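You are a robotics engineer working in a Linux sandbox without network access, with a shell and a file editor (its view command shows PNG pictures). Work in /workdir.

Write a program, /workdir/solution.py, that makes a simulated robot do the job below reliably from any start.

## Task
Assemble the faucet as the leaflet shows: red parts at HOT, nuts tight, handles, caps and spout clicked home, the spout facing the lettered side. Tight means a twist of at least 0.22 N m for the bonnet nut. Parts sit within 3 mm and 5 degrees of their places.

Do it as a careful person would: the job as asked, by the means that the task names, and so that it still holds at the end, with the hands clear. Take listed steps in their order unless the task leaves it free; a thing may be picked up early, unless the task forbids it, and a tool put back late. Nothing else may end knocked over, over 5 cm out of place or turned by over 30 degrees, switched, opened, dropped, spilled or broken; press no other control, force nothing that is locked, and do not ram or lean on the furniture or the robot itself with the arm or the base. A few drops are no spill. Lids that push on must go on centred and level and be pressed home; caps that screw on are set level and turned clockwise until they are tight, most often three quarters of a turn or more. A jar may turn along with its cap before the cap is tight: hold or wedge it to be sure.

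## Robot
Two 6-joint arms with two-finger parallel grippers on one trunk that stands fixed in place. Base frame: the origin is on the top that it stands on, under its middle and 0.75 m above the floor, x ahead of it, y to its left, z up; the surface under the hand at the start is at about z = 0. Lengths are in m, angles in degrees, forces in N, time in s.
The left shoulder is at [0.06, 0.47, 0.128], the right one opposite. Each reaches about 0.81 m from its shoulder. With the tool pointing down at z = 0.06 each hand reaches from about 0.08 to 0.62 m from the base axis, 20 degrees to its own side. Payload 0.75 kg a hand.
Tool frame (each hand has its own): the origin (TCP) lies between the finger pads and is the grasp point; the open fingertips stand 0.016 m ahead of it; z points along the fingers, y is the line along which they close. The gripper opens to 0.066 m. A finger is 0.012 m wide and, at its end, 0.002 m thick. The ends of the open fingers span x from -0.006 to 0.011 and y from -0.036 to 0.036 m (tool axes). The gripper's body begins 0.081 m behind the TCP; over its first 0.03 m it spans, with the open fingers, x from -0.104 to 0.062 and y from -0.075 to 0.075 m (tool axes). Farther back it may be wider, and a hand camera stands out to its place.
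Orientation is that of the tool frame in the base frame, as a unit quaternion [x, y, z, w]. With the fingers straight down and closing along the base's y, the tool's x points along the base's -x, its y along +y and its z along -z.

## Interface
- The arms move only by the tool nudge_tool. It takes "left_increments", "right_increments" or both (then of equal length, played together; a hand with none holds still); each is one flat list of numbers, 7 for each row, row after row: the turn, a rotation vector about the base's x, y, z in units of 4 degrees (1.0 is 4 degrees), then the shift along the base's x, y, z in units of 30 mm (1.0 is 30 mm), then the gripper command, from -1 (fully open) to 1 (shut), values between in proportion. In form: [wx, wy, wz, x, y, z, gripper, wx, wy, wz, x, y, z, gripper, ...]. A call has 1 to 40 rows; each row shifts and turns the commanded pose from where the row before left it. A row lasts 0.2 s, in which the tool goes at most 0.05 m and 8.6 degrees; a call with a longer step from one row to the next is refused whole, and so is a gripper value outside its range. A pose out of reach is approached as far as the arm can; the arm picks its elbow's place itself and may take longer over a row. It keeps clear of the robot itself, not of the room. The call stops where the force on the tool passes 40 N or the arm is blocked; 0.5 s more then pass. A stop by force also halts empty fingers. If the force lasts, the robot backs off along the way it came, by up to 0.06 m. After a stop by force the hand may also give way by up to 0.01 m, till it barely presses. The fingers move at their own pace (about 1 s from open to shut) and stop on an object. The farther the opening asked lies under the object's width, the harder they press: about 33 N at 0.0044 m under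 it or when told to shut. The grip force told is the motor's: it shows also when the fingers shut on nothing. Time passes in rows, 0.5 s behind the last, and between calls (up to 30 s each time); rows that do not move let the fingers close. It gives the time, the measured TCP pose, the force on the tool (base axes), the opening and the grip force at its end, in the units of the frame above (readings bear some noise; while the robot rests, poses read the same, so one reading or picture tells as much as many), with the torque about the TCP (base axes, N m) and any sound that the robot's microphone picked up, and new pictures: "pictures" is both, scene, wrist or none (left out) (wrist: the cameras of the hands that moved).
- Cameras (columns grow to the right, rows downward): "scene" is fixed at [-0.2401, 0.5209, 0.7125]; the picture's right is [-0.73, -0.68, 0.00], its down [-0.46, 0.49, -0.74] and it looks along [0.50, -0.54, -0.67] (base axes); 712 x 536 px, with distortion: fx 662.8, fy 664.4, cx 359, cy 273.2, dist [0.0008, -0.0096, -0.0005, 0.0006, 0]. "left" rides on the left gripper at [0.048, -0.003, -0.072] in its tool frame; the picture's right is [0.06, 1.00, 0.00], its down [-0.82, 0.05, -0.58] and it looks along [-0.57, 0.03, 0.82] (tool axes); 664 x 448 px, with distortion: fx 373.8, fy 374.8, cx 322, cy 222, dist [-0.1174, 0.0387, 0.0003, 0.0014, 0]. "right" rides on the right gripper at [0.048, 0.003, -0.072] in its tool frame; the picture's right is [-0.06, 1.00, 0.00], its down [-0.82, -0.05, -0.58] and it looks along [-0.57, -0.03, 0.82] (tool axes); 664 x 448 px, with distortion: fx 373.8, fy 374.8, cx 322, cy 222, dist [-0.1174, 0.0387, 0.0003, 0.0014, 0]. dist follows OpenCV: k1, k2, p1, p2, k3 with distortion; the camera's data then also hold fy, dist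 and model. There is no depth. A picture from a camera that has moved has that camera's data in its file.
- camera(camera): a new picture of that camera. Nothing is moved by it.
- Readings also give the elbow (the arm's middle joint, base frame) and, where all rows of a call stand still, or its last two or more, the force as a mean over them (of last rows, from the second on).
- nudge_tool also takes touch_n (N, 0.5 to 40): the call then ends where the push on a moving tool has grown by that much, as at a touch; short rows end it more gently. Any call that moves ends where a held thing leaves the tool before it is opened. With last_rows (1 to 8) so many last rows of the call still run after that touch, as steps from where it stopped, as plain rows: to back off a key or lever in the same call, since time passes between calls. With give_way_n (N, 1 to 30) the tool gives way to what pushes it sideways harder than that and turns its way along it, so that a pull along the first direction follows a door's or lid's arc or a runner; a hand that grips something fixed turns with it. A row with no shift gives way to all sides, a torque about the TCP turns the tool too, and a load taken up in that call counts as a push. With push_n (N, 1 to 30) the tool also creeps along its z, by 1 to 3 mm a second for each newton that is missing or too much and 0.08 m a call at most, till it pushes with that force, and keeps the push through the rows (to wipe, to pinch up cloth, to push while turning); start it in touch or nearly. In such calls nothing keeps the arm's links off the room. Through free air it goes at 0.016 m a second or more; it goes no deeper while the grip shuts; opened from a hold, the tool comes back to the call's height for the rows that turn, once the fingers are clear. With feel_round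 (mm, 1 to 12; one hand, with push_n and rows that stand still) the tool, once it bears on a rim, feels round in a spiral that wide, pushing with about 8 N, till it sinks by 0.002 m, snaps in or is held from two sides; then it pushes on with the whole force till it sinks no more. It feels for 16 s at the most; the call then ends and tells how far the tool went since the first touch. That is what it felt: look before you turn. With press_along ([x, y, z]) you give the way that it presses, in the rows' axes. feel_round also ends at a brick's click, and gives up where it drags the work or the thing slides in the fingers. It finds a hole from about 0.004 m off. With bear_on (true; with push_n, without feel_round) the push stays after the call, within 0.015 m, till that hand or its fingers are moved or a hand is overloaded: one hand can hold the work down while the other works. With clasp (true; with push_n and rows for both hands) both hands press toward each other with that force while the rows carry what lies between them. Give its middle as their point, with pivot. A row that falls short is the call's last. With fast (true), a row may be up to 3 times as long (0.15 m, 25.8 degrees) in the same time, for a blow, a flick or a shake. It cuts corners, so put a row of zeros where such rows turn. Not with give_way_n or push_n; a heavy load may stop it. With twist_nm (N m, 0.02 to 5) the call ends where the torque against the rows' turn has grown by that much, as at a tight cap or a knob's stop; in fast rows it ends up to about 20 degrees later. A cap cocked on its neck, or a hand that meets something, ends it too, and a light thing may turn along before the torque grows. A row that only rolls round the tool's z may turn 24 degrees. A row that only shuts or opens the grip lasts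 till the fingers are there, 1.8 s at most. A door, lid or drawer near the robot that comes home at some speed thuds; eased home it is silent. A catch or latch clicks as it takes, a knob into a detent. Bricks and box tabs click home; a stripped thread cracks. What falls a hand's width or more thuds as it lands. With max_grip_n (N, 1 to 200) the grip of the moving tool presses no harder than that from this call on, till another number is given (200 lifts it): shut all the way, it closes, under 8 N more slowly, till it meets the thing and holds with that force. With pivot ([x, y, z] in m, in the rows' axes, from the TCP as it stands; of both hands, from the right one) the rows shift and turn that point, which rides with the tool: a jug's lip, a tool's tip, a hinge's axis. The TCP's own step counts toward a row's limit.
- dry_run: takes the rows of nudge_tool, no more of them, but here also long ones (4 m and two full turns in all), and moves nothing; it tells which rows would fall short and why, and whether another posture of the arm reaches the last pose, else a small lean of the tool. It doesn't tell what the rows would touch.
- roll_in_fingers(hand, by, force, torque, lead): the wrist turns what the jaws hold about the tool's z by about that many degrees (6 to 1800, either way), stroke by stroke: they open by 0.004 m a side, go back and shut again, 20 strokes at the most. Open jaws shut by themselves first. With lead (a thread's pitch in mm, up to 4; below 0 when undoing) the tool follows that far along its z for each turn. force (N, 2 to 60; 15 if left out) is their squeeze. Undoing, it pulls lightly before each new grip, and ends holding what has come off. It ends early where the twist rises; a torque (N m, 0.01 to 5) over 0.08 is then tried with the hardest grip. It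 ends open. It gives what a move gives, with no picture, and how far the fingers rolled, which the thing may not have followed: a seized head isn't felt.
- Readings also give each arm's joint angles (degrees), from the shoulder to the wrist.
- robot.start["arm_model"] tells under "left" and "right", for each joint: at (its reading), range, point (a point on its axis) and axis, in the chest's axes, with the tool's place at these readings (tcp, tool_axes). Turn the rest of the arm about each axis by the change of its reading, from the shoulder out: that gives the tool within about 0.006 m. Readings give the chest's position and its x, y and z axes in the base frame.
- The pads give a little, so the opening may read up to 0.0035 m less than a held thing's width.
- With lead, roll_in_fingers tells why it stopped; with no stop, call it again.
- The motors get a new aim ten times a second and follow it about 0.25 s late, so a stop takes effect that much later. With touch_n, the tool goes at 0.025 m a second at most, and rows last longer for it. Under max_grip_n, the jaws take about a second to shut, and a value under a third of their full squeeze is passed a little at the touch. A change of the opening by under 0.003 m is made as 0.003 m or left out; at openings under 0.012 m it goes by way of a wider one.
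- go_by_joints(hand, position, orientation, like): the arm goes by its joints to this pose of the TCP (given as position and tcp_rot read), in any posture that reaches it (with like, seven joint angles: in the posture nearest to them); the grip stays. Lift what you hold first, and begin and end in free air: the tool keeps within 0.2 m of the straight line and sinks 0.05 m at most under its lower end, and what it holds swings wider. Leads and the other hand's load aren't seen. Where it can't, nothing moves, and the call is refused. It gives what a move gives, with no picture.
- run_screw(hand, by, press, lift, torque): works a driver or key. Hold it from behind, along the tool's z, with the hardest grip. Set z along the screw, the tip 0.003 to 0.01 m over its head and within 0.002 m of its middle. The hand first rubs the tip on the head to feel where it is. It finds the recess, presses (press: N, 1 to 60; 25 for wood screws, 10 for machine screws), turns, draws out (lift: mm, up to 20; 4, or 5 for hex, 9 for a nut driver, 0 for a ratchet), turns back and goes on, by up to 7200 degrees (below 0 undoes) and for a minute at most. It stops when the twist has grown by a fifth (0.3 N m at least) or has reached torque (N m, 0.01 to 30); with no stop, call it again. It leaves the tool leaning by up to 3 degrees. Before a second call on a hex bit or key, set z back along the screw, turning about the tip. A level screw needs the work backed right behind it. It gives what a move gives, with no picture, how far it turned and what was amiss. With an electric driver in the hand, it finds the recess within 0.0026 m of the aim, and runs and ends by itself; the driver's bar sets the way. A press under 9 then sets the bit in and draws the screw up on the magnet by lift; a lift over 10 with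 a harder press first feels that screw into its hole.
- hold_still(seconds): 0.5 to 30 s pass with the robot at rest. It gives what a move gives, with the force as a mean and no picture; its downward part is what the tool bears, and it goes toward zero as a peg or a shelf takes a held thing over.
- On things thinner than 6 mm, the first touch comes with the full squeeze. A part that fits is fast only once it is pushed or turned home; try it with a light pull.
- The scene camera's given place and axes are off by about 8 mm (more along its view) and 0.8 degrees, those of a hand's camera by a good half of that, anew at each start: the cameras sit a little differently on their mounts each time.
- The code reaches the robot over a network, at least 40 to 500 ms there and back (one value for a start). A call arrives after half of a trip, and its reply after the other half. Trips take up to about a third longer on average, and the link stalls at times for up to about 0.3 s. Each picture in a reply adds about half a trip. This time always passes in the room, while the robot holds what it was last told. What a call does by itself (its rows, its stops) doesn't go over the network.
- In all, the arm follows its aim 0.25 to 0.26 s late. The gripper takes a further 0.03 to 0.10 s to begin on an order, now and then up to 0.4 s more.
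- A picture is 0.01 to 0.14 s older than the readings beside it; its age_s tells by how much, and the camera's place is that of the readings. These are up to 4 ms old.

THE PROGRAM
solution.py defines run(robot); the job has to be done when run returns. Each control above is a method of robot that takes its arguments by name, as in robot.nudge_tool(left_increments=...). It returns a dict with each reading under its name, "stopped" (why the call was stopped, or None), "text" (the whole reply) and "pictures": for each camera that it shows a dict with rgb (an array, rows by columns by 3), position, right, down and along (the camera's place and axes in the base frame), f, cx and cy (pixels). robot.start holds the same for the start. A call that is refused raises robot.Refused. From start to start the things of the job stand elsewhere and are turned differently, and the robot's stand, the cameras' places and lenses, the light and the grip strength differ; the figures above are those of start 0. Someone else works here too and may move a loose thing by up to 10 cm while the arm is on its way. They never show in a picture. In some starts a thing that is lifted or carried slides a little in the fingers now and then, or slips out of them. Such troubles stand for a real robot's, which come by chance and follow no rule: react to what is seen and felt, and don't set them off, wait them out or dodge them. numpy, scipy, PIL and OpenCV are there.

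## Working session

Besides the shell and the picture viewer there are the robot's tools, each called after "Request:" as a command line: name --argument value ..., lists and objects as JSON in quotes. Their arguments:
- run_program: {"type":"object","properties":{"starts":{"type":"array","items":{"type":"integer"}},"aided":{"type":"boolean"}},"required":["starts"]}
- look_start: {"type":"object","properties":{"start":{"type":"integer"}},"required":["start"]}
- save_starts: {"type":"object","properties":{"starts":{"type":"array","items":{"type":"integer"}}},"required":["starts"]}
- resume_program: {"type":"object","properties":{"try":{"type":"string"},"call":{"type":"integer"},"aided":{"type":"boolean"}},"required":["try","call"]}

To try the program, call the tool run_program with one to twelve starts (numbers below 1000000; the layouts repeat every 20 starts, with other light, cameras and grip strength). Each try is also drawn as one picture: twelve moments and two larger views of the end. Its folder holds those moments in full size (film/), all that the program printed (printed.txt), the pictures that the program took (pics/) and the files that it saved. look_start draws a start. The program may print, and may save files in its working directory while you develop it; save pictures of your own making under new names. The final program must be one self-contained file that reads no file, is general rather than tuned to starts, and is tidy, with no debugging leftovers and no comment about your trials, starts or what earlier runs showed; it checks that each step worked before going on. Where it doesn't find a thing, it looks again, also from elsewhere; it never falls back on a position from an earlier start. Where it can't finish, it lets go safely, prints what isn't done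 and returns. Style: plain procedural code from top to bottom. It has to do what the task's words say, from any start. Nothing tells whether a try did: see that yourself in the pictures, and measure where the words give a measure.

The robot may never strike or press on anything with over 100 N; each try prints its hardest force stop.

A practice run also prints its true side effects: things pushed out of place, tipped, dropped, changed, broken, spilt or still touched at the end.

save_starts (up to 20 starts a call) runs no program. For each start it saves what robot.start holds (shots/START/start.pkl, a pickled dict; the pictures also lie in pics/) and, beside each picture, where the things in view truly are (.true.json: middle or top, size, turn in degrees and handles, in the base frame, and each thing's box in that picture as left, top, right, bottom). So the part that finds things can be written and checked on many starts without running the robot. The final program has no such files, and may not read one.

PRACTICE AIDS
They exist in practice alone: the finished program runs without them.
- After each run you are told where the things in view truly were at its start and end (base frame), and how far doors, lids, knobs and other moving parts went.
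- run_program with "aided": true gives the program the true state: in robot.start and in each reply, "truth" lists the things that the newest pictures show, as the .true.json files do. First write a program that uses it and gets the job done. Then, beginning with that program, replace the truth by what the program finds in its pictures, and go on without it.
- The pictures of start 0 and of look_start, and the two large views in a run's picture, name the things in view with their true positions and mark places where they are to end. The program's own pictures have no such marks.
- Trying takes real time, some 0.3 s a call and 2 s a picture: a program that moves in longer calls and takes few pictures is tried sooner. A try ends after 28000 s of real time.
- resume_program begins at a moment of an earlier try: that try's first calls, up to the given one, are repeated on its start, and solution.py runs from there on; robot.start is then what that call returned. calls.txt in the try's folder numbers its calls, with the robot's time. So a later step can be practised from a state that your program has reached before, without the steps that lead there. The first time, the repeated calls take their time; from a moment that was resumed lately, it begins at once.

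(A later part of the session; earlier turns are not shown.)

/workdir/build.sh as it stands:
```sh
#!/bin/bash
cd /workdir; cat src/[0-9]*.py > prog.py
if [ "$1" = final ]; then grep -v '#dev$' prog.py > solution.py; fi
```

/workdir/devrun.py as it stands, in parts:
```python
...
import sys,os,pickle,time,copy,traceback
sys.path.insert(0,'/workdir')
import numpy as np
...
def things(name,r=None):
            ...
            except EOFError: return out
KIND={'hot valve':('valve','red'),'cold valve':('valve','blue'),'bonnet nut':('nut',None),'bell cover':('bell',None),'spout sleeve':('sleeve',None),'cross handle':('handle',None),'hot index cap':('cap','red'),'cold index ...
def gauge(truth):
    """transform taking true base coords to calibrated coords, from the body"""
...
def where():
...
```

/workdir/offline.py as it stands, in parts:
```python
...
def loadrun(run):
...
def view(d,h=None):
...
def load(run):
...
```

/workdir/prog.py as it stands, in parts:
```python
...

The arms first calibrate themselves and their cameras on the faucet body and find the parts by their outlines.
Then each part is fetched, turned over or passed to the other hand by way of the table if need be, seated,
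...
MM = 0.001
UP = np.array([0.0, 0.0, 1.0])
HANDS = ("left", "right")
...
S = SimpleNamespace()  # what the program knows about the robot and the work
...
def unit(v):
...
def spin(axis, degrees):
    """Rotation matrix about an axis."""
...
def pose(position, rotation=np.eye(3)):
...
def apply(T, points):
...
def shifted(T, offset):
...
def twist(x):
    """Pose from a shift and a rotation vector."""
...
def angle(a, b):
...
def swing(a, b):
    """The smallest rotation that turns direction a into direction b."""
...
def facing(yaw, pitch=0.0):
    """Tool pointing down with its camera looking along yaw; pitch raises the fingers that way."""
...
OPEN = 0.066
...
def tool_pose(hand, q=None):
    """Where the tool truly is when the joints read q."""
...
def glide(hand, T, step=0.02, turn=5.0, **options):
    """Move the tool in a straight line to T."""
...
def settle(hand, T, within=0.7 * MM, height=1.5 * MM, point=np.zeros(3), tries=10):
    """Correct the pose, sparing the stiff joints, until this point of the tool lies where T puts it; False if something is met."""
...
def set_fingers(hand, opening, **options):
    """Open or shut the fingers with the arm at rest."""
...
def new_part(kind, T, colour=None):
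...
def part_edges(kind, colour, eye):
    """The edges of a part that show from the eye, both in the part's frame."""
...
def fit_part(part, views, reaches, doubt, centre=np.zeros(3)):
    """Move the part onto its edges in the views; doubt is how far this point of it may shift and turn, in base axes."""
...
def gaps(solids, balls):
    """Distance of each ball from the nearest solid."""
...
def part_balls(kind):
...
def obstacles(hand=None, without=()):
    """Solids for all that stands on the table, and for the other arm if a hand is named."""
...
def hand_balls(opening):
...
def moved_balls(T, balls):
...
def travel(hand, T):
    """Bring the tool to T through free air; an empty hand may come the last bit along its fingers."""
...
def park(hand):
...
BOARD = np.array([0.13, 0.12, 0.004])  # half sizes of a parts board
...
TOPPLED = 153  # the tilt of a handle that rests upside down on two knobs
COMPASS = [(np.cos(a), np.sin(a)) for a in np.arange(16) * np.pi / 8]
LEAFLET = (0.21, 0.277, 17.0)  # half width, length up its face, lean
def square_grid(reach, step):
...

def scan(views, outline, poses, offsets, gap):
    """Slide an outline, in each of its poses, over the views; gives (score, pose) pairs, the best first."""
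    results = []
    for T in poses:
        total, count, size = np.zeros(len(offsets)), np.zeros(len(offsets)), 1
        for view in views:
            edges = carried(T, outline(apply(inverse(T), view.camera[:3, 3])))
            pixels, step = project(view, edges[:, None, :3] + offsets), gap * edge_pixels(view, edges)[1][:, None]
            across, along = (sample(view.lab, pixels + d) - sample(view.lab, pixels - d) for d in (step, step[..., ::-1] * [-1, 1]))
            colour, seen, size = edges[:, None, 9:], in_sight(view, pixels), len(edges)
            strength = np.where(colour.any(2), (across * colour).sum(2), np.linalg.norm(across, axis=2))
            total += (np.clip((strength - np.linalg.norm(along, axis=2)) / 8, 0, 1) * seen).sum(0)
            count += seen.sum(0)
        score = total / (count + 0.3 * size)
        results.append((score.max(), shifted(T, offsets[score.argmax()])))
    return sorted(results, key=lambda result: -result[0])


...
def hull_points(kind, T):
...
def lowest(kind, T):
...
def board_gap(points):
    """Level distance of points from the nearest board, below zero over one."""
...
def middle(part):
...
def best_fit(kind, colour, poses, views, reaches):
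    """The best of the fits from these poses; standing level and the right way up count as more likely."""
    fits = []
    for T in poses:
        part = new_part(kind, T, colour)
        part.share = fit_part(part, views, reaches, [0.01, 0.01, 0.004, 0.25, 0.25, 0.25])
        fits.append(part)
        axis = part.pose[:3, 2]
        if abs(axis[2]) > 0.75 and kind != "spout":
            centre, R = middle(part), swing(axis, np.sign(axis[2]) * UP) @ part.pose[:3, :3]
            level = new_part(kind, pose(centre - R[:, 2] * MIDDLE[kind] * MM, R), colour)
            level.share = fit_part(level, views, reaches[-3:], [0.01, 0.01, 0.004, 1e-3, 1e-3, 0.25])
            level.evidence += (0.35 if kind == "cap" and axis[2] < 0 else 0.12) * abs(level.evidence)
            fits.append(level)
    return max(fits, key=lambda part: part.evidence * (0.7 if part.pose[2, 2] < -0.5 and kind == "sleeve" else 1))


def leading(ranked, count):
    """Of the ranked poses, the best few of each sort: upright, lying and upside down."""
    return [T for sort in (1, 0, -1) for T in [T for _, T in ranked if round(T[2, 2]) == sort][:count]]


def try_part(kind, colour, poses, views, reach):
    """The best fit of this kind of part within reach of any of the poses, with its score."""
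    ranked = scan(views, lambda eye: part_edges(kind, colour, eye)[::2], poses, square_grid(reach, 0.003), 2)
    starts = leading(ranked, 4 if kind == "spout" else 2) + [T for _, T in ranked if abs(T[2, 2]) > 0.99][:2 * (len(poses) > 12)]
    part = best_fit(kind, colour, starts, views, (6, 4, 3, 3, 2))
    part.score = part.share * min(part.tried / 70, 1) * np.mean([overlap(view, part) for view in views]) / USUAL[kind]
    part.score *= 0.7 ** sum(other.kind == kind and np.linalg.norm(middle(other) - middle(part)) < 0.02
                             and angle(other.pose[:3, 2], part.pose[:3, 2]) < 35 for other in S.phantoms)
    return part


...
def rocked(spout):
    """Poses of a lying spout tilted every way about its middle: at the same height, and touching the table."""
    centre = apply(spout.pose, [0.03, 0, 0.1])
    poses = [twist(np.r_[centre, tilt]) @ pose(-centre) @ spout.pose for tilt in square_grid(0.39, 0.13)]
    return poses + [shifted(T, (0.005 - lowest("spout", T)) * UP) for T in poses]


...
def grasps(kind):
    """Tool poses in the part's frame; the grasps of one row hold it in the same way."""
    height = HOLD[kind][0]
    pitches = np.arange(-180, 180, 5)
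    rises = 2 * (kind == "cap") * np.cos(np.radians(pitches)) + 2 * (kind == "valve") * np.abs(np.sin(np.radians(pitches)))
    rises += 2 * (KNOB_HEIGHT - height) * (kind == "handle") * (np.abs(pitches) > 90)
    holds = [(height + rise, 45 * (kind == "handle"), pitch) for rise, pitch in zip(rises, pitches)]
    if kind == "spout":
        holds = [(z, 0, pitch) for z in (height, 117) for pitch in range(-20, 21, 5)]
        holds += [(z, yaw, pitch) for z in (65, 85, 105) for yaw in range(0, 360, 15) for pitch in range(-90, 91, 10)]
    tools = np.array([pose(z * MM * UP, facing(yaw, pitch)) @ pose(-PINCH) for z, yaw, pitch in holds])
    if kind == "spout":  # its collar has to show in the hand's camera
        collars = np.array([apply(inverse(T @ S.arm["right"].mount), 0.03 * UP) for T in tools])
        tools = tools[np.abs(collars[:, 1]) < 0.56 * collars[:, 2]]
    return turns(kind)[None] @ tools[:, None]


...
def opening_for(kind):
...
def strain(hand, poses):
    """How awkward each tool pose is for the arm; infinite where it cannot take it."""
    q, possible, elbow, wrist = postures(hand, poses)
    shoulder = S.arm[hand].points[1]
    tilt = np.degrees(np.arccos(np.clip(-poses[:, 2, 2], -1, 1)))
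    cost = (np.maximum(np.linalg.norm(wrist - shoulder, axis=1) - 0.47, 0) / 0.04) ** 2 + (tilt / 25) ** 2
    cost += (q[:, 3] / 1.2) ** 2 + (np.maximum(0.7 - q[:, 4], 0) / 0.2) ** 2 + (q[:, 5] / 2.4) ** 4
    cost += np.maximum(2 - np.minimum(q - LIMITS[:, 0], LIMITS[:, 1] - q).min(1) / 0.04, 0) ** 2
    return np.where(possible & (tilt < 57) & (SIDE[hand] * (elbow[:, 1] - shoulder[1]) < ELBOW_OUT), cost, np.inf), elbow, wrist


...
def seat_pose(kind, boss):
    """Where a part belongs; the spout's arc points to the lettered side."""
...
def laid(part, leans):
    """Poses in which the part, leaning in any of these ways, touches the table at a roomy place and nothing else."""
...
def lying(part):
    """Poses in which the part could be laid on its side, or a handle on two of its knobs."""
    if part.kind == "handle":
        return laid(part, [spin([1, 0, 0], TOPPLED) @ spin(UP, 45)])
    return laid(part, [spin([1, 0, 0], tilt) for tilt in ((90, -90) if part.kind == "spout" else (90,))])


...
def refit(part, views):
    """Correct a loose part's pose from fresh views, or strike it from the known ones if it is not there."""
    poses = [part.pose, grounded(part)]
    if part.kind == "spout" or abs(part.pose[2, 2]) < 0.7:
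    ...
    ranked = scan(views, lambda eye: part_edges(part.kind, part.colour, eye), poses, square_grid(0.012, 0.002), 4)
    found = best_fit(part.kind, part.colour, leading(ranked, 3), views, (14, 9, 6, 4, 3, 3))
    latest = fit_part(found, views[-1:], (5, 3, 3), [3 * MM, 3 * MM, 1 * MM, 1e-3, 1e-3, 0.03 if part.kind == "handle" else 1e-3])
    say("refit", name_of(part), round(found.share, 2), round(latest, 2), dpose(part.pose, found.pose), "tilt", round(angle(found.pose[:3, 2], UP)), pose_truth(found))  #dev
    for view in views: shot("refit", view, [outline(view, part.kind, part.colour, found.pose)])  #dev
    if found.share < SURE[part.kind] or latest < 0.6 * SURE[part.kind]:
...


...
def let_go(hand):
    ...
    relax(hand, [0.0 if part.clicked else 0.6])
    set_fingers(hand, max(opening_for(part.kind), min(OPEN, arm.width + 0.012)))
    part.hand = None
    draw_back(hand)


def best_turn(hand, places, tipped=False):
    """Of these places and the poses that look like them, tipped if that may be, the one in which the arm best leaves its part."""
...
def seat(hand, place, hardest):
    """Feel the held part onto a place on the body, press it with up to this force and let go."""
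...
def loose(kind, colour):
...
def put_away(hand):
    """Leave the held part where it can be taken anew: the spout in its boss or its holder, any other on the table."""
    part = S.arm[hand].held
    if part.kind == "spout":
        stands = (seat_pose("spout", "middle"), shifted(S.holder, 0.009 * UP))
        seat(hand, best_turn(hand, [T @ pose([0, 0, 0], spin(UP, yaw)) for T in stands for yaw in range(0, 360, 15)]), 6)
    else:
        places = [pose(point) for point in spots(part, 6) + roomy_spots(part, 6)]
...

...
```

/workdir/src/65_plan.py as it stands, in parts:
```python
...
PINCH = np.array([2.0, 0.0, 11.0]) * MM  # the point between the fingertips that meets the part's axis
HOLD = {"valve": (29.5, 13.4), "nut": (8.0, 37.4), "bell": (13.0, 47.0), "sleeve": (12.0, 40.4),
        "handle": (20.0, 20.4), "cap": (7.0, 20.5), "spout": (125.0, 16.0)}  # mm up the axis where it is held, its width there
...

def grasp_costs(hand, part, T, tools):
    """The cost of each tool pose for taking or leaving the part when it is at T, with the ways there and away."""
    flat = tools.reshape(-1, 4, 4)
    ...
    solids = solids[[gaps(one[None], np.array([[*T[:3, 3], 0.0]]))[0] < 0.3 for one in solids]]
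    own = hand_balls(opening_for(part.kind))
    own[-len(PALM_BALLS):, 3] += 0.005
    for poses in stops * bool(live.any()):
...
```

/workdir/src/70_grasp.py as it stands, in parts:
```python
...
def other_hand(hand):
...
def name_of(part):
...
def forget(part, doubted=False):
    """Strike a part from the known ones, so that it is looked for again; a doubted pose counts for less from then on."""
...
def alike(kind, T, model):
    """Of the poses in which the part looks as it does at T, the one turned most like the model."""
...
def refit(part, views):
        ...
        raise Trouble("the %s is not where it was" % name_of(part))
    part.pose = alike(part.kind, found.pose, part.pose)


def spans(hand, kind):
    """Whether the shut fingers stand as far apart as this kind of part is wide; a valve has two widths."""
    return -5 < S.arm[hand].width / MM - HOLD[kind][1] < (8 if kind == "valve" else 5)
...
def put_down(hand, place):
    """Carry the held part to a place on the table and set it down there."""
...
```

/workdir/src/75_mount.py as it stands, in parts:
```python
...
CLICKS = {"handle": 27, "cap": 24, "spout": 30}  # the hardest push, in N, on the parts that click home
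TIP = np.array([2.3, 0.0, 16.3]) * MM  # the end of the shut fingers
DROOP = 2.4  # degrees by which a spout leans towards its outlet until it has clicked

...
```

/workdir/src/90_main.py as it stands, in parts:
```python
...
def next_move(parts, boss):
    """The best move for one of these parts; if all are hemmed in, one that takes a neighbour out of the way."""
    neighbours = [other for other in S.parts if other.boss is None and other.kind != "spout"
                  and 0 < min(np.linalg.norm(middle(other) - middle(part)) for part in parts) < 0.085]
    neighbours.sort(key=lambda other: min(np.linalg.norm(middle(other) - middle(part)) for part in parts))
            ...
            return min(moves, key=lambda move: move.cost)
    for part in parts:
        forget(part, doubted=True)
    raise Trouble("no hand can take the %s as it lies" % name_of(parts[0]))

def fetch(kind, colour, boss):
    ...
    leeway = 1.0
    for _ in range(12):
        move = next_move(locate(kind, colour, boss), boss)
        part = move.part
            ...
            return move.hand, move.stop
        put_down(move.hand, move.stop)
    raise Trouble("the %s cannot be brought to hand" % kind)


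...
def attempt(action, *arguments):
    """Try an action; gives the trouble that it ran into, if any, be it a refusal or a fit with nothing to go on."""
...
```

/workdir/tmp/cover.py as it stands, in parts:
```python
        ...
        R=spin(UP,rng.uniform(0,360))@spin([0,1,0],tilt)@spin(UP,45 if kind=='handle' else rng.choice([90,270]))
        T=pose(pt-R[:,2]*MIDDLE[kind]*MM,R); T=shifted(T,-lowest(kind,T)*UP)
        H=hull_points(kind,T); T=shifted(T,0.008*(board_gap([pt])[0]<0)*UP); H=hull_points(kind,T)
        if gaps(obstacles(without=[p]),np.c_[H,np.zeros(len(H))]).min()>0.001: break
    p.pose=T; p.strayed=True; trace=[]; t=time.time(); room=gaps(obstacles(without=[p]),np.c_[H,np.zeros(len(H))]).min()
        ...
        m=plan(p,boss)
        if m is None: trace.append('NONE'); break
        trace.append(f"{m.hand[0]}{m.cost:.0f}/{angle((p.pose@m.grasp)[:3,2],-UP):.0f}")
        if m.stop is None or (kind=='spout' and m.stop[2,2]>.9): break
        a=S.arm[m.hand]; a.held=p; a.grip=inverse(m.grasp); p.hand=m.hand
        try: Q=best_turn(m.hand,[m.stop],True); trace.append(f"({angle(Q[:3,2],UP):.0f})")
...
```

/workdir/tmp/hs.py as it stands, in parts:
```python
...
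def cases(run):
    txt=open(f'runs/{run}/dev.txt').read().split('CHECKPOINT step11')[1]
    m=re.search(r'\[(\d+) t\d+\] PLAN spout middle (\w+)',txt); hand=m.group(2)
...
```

```bash
cd /workdir && python3 - <<'E'
def sub(f,a,b):
    s=open(f).read(); assert s.count(a)==1,(f,a,s.count(a)); open(f,'w').write(s.replace(a,b))
sub('src/70_grasp.py','''    set_fingers(hand, max(opening_for(part.kind), min(OPEN, arm.width + 0.012)))
''','''    hooks = part.kind == "handle" and part.pose[2, 2] < 0.9  # a tilted handle's knobs would catch on half open fingers
    set_fingers(hand, OPEN if hooks else max(opening_for(part.kind), min(OPEN, arm.width + 0.012)))
''')
sub('src/60_find.py','''def scan(views, outline''','''def cubic_grid(reach, step):
    return np.concatenate([square_grid(reach, step) + z * UP for z in np.arange(-reach, reach + step / 2, step)])


def scan(views, outline''')
sub('src/60_find.py','''def try_part(kind''','''def polished(part, views, reaches):
    """The best fit that is found by tilting this one about its middle, and by turning it over."""
    for _ in range(3):
        flips = [pose(middle(part), spin(part.pose[:3, 0], flip)) @ pose(-middle(part)) @ part.pose for flip in (0, 180)]
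        poses = [twist(np.r_[middle(part), tilt]) @ pose(-middle(part)) @ T for T in flips for tilt in cubic_grid(0.3, 0.3)]
        ranked = scan(views, lambda eye: part_edges(part.kind, part.colour, eye)[::2], poses, cubic_grid(0.006, 0.003), 5)
        other = best_fit(part.kind, part.colour, leading(ranked, 4), views, reaches)
        if other.evidence < part.evidence + 0.1 * abs(part.evidence) + 2:
            break
        part = other
    return part


def try_part(kind''')
sub('src/70_grasp.py','''    found = best_fit(part.kind, part.colour, leading(ranked, 3), views, (14, 9, 6, 4, 3, 3))
''','''    found = best_fit(part.kind, part.colour, leading(ranked, 3), views, (14, 9, 6, 4, 3, 3))
    if part.kind == "handle" and part.strayed:
        found = polished(found, views, (14, 9, 6, 4, 3, 3))
''')
sub('src/60_find.py','''            level.evidence += (0.35 if kind == "cap" and axis[2] < 0 else 0.12) * abs(level.evidence)
            fits.append(level)
''','''            level.evidence += (0.35 if kind == "cap" and axis[2] < 0 else 0.12) * abs(level.evidence)
            fits.append(level)
        if abs(part.pose[2, 1]) > 0.93 and kind == "spout":
            R = swing(part.pose[:3, :3] @ (FLAT * [1, np.sign(part.pose[2, 1]), 1]), UP) @ part.pose[:3, :3]
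            flat = pose(apply(part.pose, BALANCE) - R @ BALANCE, R)
            level = new_part(kind, shifted(flat, (BOARD[2] - lowest(kind, flat)) * UP))
            level.share = fit_part(level, views, reaches, [0.01, 0.01, 0.003, 0.015, 0.015, 0.25], BALANCE)
            level.evidence += 0.2 * abs(level.evidence)
            fits.append(level)
''')
sub('src/60_find.py','''COMPASS =''','''FLAT = np.array([-0.015, 1.0, -0.065])  # the way up, in its own frame, of a spout that lies on its side
BALANCE = np.array([0.03, 0.0, 0.1])  # about where the spout balances
COMPASS =''')
sub('src/60_find.py','''    centre = apply(spout.pose, [0.03, 0, 0.1])
''','''    centre = apply(spout.pose, BALANCE)
''')
sub('src/65_plan.py','''    return laid(part, [spin([1, 0, 0], tilt) for tilt in ((90, -90) if part.kind == "spout" else (90,))])
''','''    return laid(part, [swing(up, UP) for up in ([FLAT, FLAT * [1, -1, 1]] if part.kind == "spout" else [np.array([0, 1.0, 0])])])
''')
sub('src/65_plan.py','''for pitch in range(-90, 91, 10)]''','''for pitch in range(-90, 91, 5)]''')
sub('src/65_plan.py','''    return np.where(possible & (tilt < 57) &''','''    cost += (np.maximum(tilt - 48, 0) / 5) ** 2
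    possible &= tilt < (60 if S.arm[hand].held is None else 68)
    return np.where(possible &''')
sub('src/90_main.py','''the spout in its boss or its holder, any other''','''the spout in its boss, any other''')
sub('src/90_main.py','''        stands = (seat_pose("spout", "middle"), shifted(S.holder, 0.009 * UP))
        seat(hand, best_turn(hand, [T @ pose([0, 0, 0], spin(UP, yaw)) for T in stands for yaw in range(0, 360, 15)]), 6)
''','''        seat(hand, best_turn(hand, [seat_pose("spout", "middle") @ pose([0, 0, 0], spin(UP, yaw)) for yaw in range(0, 360, 15)]), 6)
''')
E
./build.sh; grep -n "def swing" -A10 prog.py; cat > tmp/t.py <<'E'
import sys,re; sys.path.insert(0,'/workdir')
from offline import *
from devrun import gauge
P.say=lambda *a:None; P.shot=lambda *a:None; P.dpose=lambda *a:None; P.pose_truth=lambda *a:None; P.outline=lambda *a:None
rng=np.random.default_rng(0)
for run,ck in (('041_start206','ck_tr98'),('041_start208','ck_tr211')):
    R=loadrun(run); c=pickle.load(open(f'runs/{run}/{ck}.pkl','rb')); vars(S).update(c['state']); p0=loose('spout',None)[0].pose
    D={d['n']:d for d in R}; N=sorted(D)
    for l in open(f'runs/{run}/dev.txt'):
        m=re.match(r'\[(\d+) .*refit spout ([\d.]+).*tilt (\d+) TRUTH d\[(.*)\] tilt (\d+)',l)
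        if not m or int(m[5])<60 or (run[-1]=='8' and not 130<int(m[1])<215): continue
        n=int(m[1]); V=[view(D[k]) for k in N[N.index(n)-1:N.index(n)+1]]
        tr=D[n]['truth']; G=gauge(tr) if things('faucet body',tr) else np.eye(4); t=things('gooseneck spout',tr)[0]
        p=new_part('spout',twist(np.r_[rng.normal(0,.003,3),0,0,0])@p0); p.strayed=True; S.parts=[p]
        try: refit(p,V)
        except Trouble: print('trouble'); continue
        print(run,n,'was',m[2],m[3],m[4],'now',p.pose[2].round(3),round(angle(p.pose[:3,2],UP)),((apply(G,t['centre'])-apply(p.pose,[.0465,0,.095]))*1e3).round(1),round(lowest('spout',p.pose)*1e3,1))
E
python3 - < tmp/t.py
```

```text
81:def swing(a, b):
82-    """The smallest rotation that turns direction a into direction b."""
83-    axis = np.cross(a, b)
84-    if np.linalg.norm(axis) < 1e-9:
85-        axis = np.cross(a, [0.3, 0.9, 0.1])
86-    return spin(axis, angle(a, b))
87-
88-
89-def heading(v):
90-    return np.degrees(np.arctan2(v[1], v[0]))
91-
041_start206 86 was 0.53 94 -6.2  0.2 10.5 now [-0.02 -0.99 -0.11  0.03] 97 [-3.4 -1.   4.7] -4.6
041_start206 90 was 0.59 94 -4.6  1.3 11.7 now [ 0.08 -0.99 -0.07  0.01] 94 [-4.6  1.3 11.8] -10.6
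041_start206 94 was 0.53 94 -6.   0.4 11.9 now [ 0.12 -0.99 -0.06  0.01] 94 [-5.6  0.2 11.5] -12.5
041_start206 104 was 0.55 99 -4.7 -2.9 15.6 now [-0.   -0.99 -0.12  0.02] 97 [-3.7 -1.8  5.6] -5.6
041_start206 108 was 0.59 96 -3.7 -2.3 12.4 now [ 0.09 -0.99 -0.07  0.01] 94 [-6.1  0.2 11.4] -10.7
041_start206 112 was 0.6 97 -3.  -1.2  4.1 now [-0.03 -0.99 -0.11  0.03] 97 [-4.4 -0.2  4.8] -4.9
041_start208 137 was 0.67 94 -0.5 -0.2  0.  now [-0.01  1.   -0.07  0.02] 94 [-0.5 -0.1  0. ] -1.0
041_start208 141 was 0.72 92  0.2 -0.7  3.9 now [ 0.01  1.   -0.04  0.01] 93 [-0.  -0.4  2.9] -5.1
041_start208 160 was 0.63 94 -0.3  0.3 -0.1 now [ 0.02  1.   -0.04  0.01] 92 [ 0.3 -0.9  4.4] -7.3
041_start208 164 was 0.77 94 -0.6  1.1  6.3 now [-0.01  1.   -0.07  0.02] 94 [-0.2  0.5  0.8] -1.8
041_start208 169 was 0.7 92  0.8 -0.3  4.6 now [ 0.    1.   -0.04  0.01] 92 [ 0.6 -0.2  3.5] -5.9
041_start208 188 was 0.7 94 -0.7  0.6  0.6 now [-0.01  1.   -0.07  0.02] 94 [-0.7  0.6  0.6] -1.8
041_start208 192 was 0.68 92 0.1 0.3 3.7 now [ 0.    1.   -0.04  0.01] 93 [0.  0.6 2.8] -4.9
041_start208 211 was 0.67 94 -1.1 -0.1 -0.2 now [-0.01  1.   -0.07  0.02] 94 [-1.  -0.1 -0.3] -0.8
```

```bash
cd /workdir && python3 - <<'E'
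def sub(f,a,b):
    s=open(f).read(); assert s.count(a)==1,(f,a,s.count(a)); open(f,'w').write(s.replace(a,b))
sub('src/70_grasp.py','''    part.pose = alike(part.kind, found.pose, part.pose)

''','''    part.pose = alike(part.kind, found.pose, part.pose)
    if part.kind == "spout":
        part.pose = shifted(part.pose, max(-0.003 - lowest("spout", part.pose), 0) * UP)

''')
sub('src/65_plan.py','''def grasp_costs(hand, part, T, tools):
''','''def grasp_costs(hand, part, T, tools, shut=False):
''')
sub('src/65_plan.py','''    own = hand_balls(opening_for(part.kind))
''','''    own = hand_balls(0.0 if shut else opening_for(part.kind))
''')
sub('src/75_mount.py','''TIP = np.array([2.3, 0.0, 16.3]) * MM  # the end of the shut fingers
''','')
sub('src/65_plan.py','''HOLD = {''','''TIP = np.array([2.3, 0.0, 16.3]) * MM  # the end of the shut fingers
HOLD = {''')
open('src/65_plan.py','a').write('''def plan_rake(part):
    """How the shut fingertips can best draw a part into the open: the hand, its pose at the start, and the way."""
    solids, balls = obstacles(without=[part]), moved_balls(part.pose, part_balls(part.kind))
    centre = apply(part.pose, [0, 0, BALANCE[2]]) if part.kind == "spout" else middle(part)
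    foot = np.array([*centre[:2], 0.005 + 2 * BOARD[2] * (board_gap([centre])[0] < 0.02)])
    leans = [facing(yaw, pitch) @ spin([1, 0, 0], roll) for yaw in range(0, 360, 30) for pitch in (-30, 0, 30) for roll in (-30, -15, 0, 15, 30)]
    options = []
    for way in 0.06 * np.c_[COMPASS, np.zeros(len(COMPASS))]:
        rooms = [gaps(solids, balls + [*share * way, 0]).min() for share in (0, 0.3, 0.6, 1)]
        if min(rooms[1:]) < min(rooms[0], 0.01):
            continue
        depth = ((hull_points(part.kind, part.pose) - centre) @ -unit(way)).max() if part.kind != "spout" else 0.008
        for behind in (1.0, 0.6, 0.2):
            tools = np.array([pose(foot - behind * (depth + 0.005) * unit(way), R) @ pose(-TIP) for R in leans])
            for hand in HANDS:
                costs = grasp_costs(hand, part, part.pose, tools, True)
                costs += grasp_costs(hand, part, shifted(part.pose, way), pose(way) @ tools, True)
                options.append((costs.min() - 15 * behind - 400 * min(rooms[-1], 0.06), hand, tools[costs.argmin()], way))
    return min(options, key=lambda option: option[0])[1:] if any(np.isfinite(option[0]) for option in options) else None


''')
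open('src/70_grasp.py','a').write('''
def rake(part):
    """Draw a part that no hand can take into the open with the shut fingertips."""
    stroke = plan_rake(part)
    if stroke is None:
        return
    hand, T, way = stroke
    say("RAKE", name_of(part), hand, (apply(T, TIP) * 1e3).round(), round(angle(T[:3, 2], -UP)), way.round(3))  #dev
    S.attempt = [(hand, T)]
    park(other_hand(hand))
    travel(hand, shifted(T, 0.055 * UP))
    set_fingers(hand, 0)
    settle(hand, shifted(T, 0.045 * UP), 1.5 * MM, 4 * MM)
    glide(hand, T, 0.003, contact=True, touch_n=5)
    say("raking", err(hand, T), ft(hand))  #dev
    T = shifted(T, way + max(tool_pose(hand)[2, 3] - T[2, 3] - 0.005, 0) * UP)
    glide(hand, T, 0.004, contact=True, touch_n=14)
    say("raked", err(hand, T), ft(hand))  #dev
    glide(hand, shifted(tool_pose(hand), 0.055 * UP))

''')
sub('src/90_main.py','''    for part in parts:
        forget(part, doubted=True)
    raise''','''    attempt(rake, parts[0])
    for part in parts:
        forget(part, doubted=True)
    raise''')
sub('src/90_main.py','''    for _ in range(12):
        move = next_move''','''    for tries in range(12):
        move = next_move''')
sub('src/90_main.py','''        put_down(move.hand, move.stop)
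''','''        put_down(move.hand, move.stop)
        S.spoilt += S.attempt * (tries > 2)
''')
sub('src/90_main.py','''if all are hemmed in, one that takes a neighbour out of the way."""''','''if all are hemmed in, one that takes a neighbour out of the way.

    Where that is no help either, the part is raked into the open and then has to be looked for again."""''')
s=open('tmp/cover.py').read()
s=s.replace("if m is None: trace.append('NONE'); break","""if m is None:
            r=plan_rake(p); trace.append('NONE')
            if r is None: trace.append('NORAKE'); break
            trace.append(f"rake {r[0][0]} {angle(r[1][:3,2],-UP):.0f} {((apply(r[1],TIP)-middle(p))*1e3).round()} {(r[2]*1e3).round()}"); p.pose=shifted(p.pose,r[2]*.8); continue""")
s=s.replace("        T=pose(pt-R","        if kind=='spout': R=spin(UP,rng.uniform(0,360))@swing(FLAT*[1,rng.choice([1,-1]),1],UP)\n        T=pose(pt-R")
s=s.replace("if gaps(obstacles(without=[p]),np.c_[H,np.zeros(len(H))]).min()>0.001: break","if 0.0005<gaps(obstacles(without=[p]),np.c_[H,np.zeros(len(H))]).min()<float(os.environ.get('ROOM',9)): break")
open('tmp/cover.py','w').write(s)
E
tail -5 src/70_grasp.py | cat -A | cut -c1-50; ./build.sh; (KINDS="spout" N=18 nohup python3 - < tmp/cover.py > tmp/cover2.txt 2>&1 &) ; ROOM=0.008 KINDS="nut valve cap sleeve bell handle" N=6 timeout 280 python3 - < tmp/cover.py; cat tmp/cover2.txt
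```

```text
    T = shifted(T, way + max(tool_pose(hand)[2, 3]
    glide(hand, T, 0.004, contact=True, touch_n=14
    say("raked", err(hand, T), ft(hand))  #dev$
    glide(hand, shifted(tool_pose(hand), 0.055 * U
$
nut 0 144 cold [ 97. 193.] room 1 first [85  0] l10/5 (0) r1/5 1
nut 90 139 cold [ 66. -29.] room 1 first [0 0] NONE rake l 41 [  0. -24. -14.] [ 0. 60.  0.] NONE rake l 41 [  0. -24. -14.] [ 0. 60.  0.] NONE rake l 33 [  0. -24. -14.] [ 0. 60.  0.] l29/10 (90) l17/50 (5) r1/10 11
nut 180 133 hot [ 13. 261.] room 7 first [168   4] l34/40 (95) l18/42 (5) l2/15 5
nut 0 133 hot [ 78. 130.] room 4 first [42  0] l6/15 0
nut 90 127 hot [ 74. 123.] room 2 first [0 0] NONE rake l 15 [ -8.  20. -14.] [ 23. -55.   0.] l25/16 (90) l16/47 (5) l0/0 6
nut 180 138 hot [ 35. 164.] room 5 first [6 0] l34/35 (95) l18/45 (5) l2/15 5
valve 0 130 cold [ 78. 186.] room 4 first [343  10] l11/15 (0) r3/5 2
valve 90 137 cold [-76. 166.] room 6 first [0 0] NONE rake l 0 [ 8.  0. -5.] [-60.   0.   0.] l23/25 (10) r3/10 3
valve 90 133 cold [ 75. -47.] room 4 first [0 0] NONE rake r 30 [-9. 21. -5.] [ 23. -55.   0.] r27/10 (90) r18/40 (10) r2/0 7
valve 0 123 cold [ 85. 201.] room 4 first [93  0] l11/10 (0) r3/10 2
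valve 90 125 cold [  78. -118.] room 7 first [0 1] r34/18 (90) r19/35 (10) r2/0 7
valve 90 126 cold [157. 116.] room 4 first [0 0] NONE rake l 30 [ 17. -17.  -5.] [-42.  42.   0.] l26/10 (90) l18/40 (5) r3/10 8
cap 0 131 cold [  41. -156.] room 5 first [0 2] r7/10 1
cap 90 137 hot [ -69. -141.] room 3 first [0 0] NONE rake r 30 [15. -6. -5.] [-55.  23.   0.] r30/10 (95) l22/45 (5) l5/20 7
cap 170 127 hot [-69.  31.] room 3 first [0 0] NONE rake l 15 [ 1. -3. -3.] [-23.  55.   0.] l41/10 (180) l33/40 (95) l17/45 (5) l2/5 12
cap 0 135 hot [72. 15.] room 7 first [ 0 14] r9/20 0
cap 90 144 cold [ -26. -151.] room 3 first [0 0] NONE rake r 30 [15.  6. -5.] [-55. -23.   0.] r29/0 (95) r19/45 (5) r1/0 9
cap 170 126 cold [  69. -119.] room 3 first [0 0] NONE rake r 30 [ 0. -9. -3.] [ 0. 60.  0.] NONE rake l 33 [  0. -16.  -3.] [ 0. 60.  0.] l59/18 (180) l35/45 (95) l19/45 (5) r3/15 15
sleeve 0 120 middle [  61. -210.] room 6 first [ 0 30] r5/15 1
sleeve 90 134 middle [   1. -243.] room 6 first [ 0 79] r18/45 (5) r2/5 3
sleeve 180 122 middle [ -16. -253.] room 2 first [  0 198] r38/40 (100) l21/38 (10) r2/10 7
sleeve 0 132 middle [ 77. -56.] room 1 first [ 0 12] r6/10 1
sleeve 90 131 middle [  82. -151.] room 8 first [0 0] NONE rake r 0 [-18. -18.  -8.] [42. 42.  0.] r27/5 (90) r20/45 (5) r2/10 8
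sleeve 180 131 middle [ -83. -127.] room 6 first [ 0 40] r40/10 (180) l33/45 (95) l17/47 (5) r2/5 8
bell 0 150 cold [ 59. 170.] room 6 first [161   0] l9/10 (0) r2/10 2
bell 90 128 cold [ 48. 165.] room 3 first [17  0] l26/18 (90) l16/45 (5) r1/10 6
bell 180 126 cold [-82.  19.] room 3 first [19 20] l38/5 (180) l30/45 (95) l16/45 (5) r2/10 11
bell 0 122 hot [  8. 172.] room 7 first [15  0] l2/15 0
bell 90 122 cold [-80.   8.] room 1 first [0 0] NONE rake r 15 [  0. -27. -20.] [ 0. 60.  0.] NONE rake r 15 [  0. -27. -20.] [ 0. 60.  0.] r32/45 (10) r4/15 6
bell 180 126 hot [ 11. 169.] room 5 first [79  0] l29/40 (95) l15/42 (5) l1/0 6
handle 0 123 hot [ -86. -119.] room 7 first [ 0 11] r9/20 1
handle 153 139 hot [-82.  86.] room 1 first [1 0] l35/18 (153) l23/28 (75) l0/5 4
handle 153 120 hot [-103. -249.] room 8 first [ 0 15] r42/2 (153) r35/28 (75) l6/20 4
handle 0 133 hot [  80. -218.] room 6 first [0 8] r13/20 1
handle 153 135 cold [ -12. -200.] room 6 first [ 0 22] r29/23 (75) r3/15 2
handle 153 130 hot [  72. -200.] room 4 first [0 6] r28/28 (75) l2/20 2
spout 90 144 middle [  90. -148.] room 5 first [ 0 18] r33/4 (94) r26/46 21
spout 90 137 middle [  69. -137.] room 3 first [0 0] r24/21 (94) r15/50 22
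spout 90 129 middle [  32. -170.] room 7 first [ 0 17] r27/44 12
spout 90 127 middle [-110.  -26.] room 37 first [1 2] l41/4 (94) l22/46 19
spout 90 147 middle [ 172. -123.] room 4 first [ 0 66] r19/44 13
spout 90 133 middle [89. 61.] room 17 first [59  0] l32/46 9
spout 90 121 middle [   0. -258.] room 37 first [ 0 81] r30/41 11
spout 90 126 middle [  57. -166.] room 1 first [ 0 38] r22/4 (94) r15/46 23
spout 90 133 middle [  48. -234.] room 43 first [  0 157] r25/46 12
spout 90 137 middle [ -35. -161.] room 3 first [ 0 35] r22/4 (94) r14/50 23
```

```bash
cd /workdir && cp -r src bak/c14 && ls && cat build.sh && wc -l src/* && cat solution_flip.py && cat tmp/scen.txt; cat tmp/cover2.txt | tail -30
```

```text
__pycache__
bak
bodyfit.py
build.sh
bundle.py
c.sh
dev.py
devrun.py
ev.py
fit1.py
fit2.py
fit3.py
fit4.py
fitshape.py
kin.py
last.sh
leadlib.py
m.sh
offline.py
pics
plot.py
pm.sh
prog.py
replay
runs
seg.sh
shots
solution.py
solution_dev.py
solution_drop.py
solution_flip.py
solution_resume.py
src
start0
stiff.py
sum.sh
tmp
tools_mosaic.py
vis.py
#!/bin/bash
cd /workdir; cat src/[0-9]*.py > prog.py
if [ "$1" = final ]; then grep -v '#dev$' prog.py > solution.py; fi
   101 src/10_geom.py
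   281 src/20_arm.py
   144 src/30_see.py
   178 src/40_body.py
   129 src/45_parts.py
   198 src/50_paths.py
    44 src/55_calib.py
   334 src/60_find.py
   216 src/65_plan.py
   235 src/70_grasp.py
   282 src/75_mount.py
   294 src/90_main.py
  2436 total
import sys; sys.path.insert(0,'/workdir')
from devrun import *
SCEN=[l.split() for l in open('/workdir/tmp/scen.txt')]
def claim():
    for k in range(len(SCEN)):
        try: os.close(os.open(f'/tmp/claim_{k}',os.O_CREAT|os.O_EXCL)); return SCEN[k]
        except FileExistsError: pass
    return SCEN[0]
def topple(kind,tilt):
    best=None
    for part in loose(kind,None):
        tools=grasps(kind); T=grounded(part)
        for hand in HANDS:
            first=grasp_costs(hand,part,T,T@tools)
            for row in range(len(tools)):
                if not np.isfinite(first[row].min()) or not tilt-56<angle(tools[row,0,:3,2],-UP)<57: continue
                g=tools[row,first[row].argmin()]
                sg=np.sign((inverse(g)[:3,2])[0])
                R=facing(0,0)@inverse(g)[:3,:3]
                leans=[spin([0,1,0],a)@R for a in range(-55,56,1)]; R=min(leans,key=lambda R:abs(angle(R[:,2],UP)-tilt))
                for Q in laid(part,[R]):
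                    c=first[row].min()+grasp_costs(hand,new_part('nut',Q),Q,Q@inverse(g))
                    if best is None or c<best[0]: best=(c,part,hand,g,Q)
    c,part,hand,g,Q=best; say('TOPPLE',kind,hand,round(float(c),1),round(angle(Q[:3,2],UP)))
    move=SimpleNamespace(part=part,hand=hand,grasp=g,stop=None)
    approach(part,move,1.0); take(part,move); set_down(hand,Q,0.015); forget(part)
def flatten():
    hand,place=fetch('spout',None,'middle'); lay_flat(hand); say('FLAT',S.arm[hand].held is None)
def bring(kind):
    boss='middle' if kind=='sleeve' else 'hot'
    locate(kind,None,boss)
    keep=[p for p in S.parts if p.kind==kind and p.strayed]
    for p in S.parts:
        if p.kind==kind and not p.strayed and keep: p.colour='x'
    loose0=P.loose
    hand,place=fetch(kind,None,boss); say('FETCHED',held_truth(hand,S.arm[hand].grip)); put_away(hand)
def job(kind,*tilts):
    begin(S.robot); insist(first_look); say('SCENARIO',kind,tilts)
    for tilt in tilts:
        note_table()
        if kind=='spout':
            say('R',insist(flatten))
            if tilt=='m': say('R',insist(mount,'spout',None,'middle'))
            continue
        locate(kind,None,'hot')
        say('R',insist(topple,kind,int(tilt)))
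        others=[p for p in S.parts if p.kind==kind]
        P.loose=lambda k,c:[p for p in S.parts if (p.kind,p.colour,p.boss)==(k,c,None) and not any(p is o for o in others)]
        def bring():
            hand,place=fetch(kind,None,'middle' if kind=='sleeve' else 'hot'); say('FETCHED',held_truth(hand,S.arm[hand].grip)); put_away(hand)
        say('R',insist(bring)); P.loose=loose
    insist(clear_away); say('END')
def run(robot):
    S.robot=Logged(robot); guarded(job,*claim())
handle 100 103
handle 100 103
handle 100
nut 108
nut 90 108
bell 108
bell 90 108
sleeve 90 108
sleeve 108
spout f m
spout m
spout m
spout 90 144 middle [  90. -148.] room 5 first [ 0 18] r33/4 (94) r26/46 21
spout 90 137 middle [  69. -137.] room 3 first [0 0] r24/21 (94) r15/50 22
spout 90 129 middle [  32. -170.] room 7 first [ 0 17] r27/44 12
spout 90 127 middle [-110.  -26.] room 37 first [1 2] l41/4 (94) l22/46 19
spout 90 147 middle [ 172. -123.] room 4 first [ 0 66] r19/44 13
spout 90 133 middle [89. 61.] room 17 first [59  0] l32/46 9
spout 90 121 middle [   0. -258.] room 37 first [ 0 81] r30/41 11
spout 90 126 middle [  57. -166.] room 1 first [ 0 38] r22/4 (94) r15/46 23
spout 90 133 middle [  48. -234.] room 43 first [  0 157] r25/46 12
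spout 90 137 middle [ -35. -161.] room 3 first [ 0 35] r22/4 (94) r14/50 23
spout 90 130 middle [-133.  -63.] room 60 first [ 0 65] r33/4 (94) r26/46 21
spout 90 130 middle [  -2. -161.] room 3 first [ 0 38] r30/46 11
```

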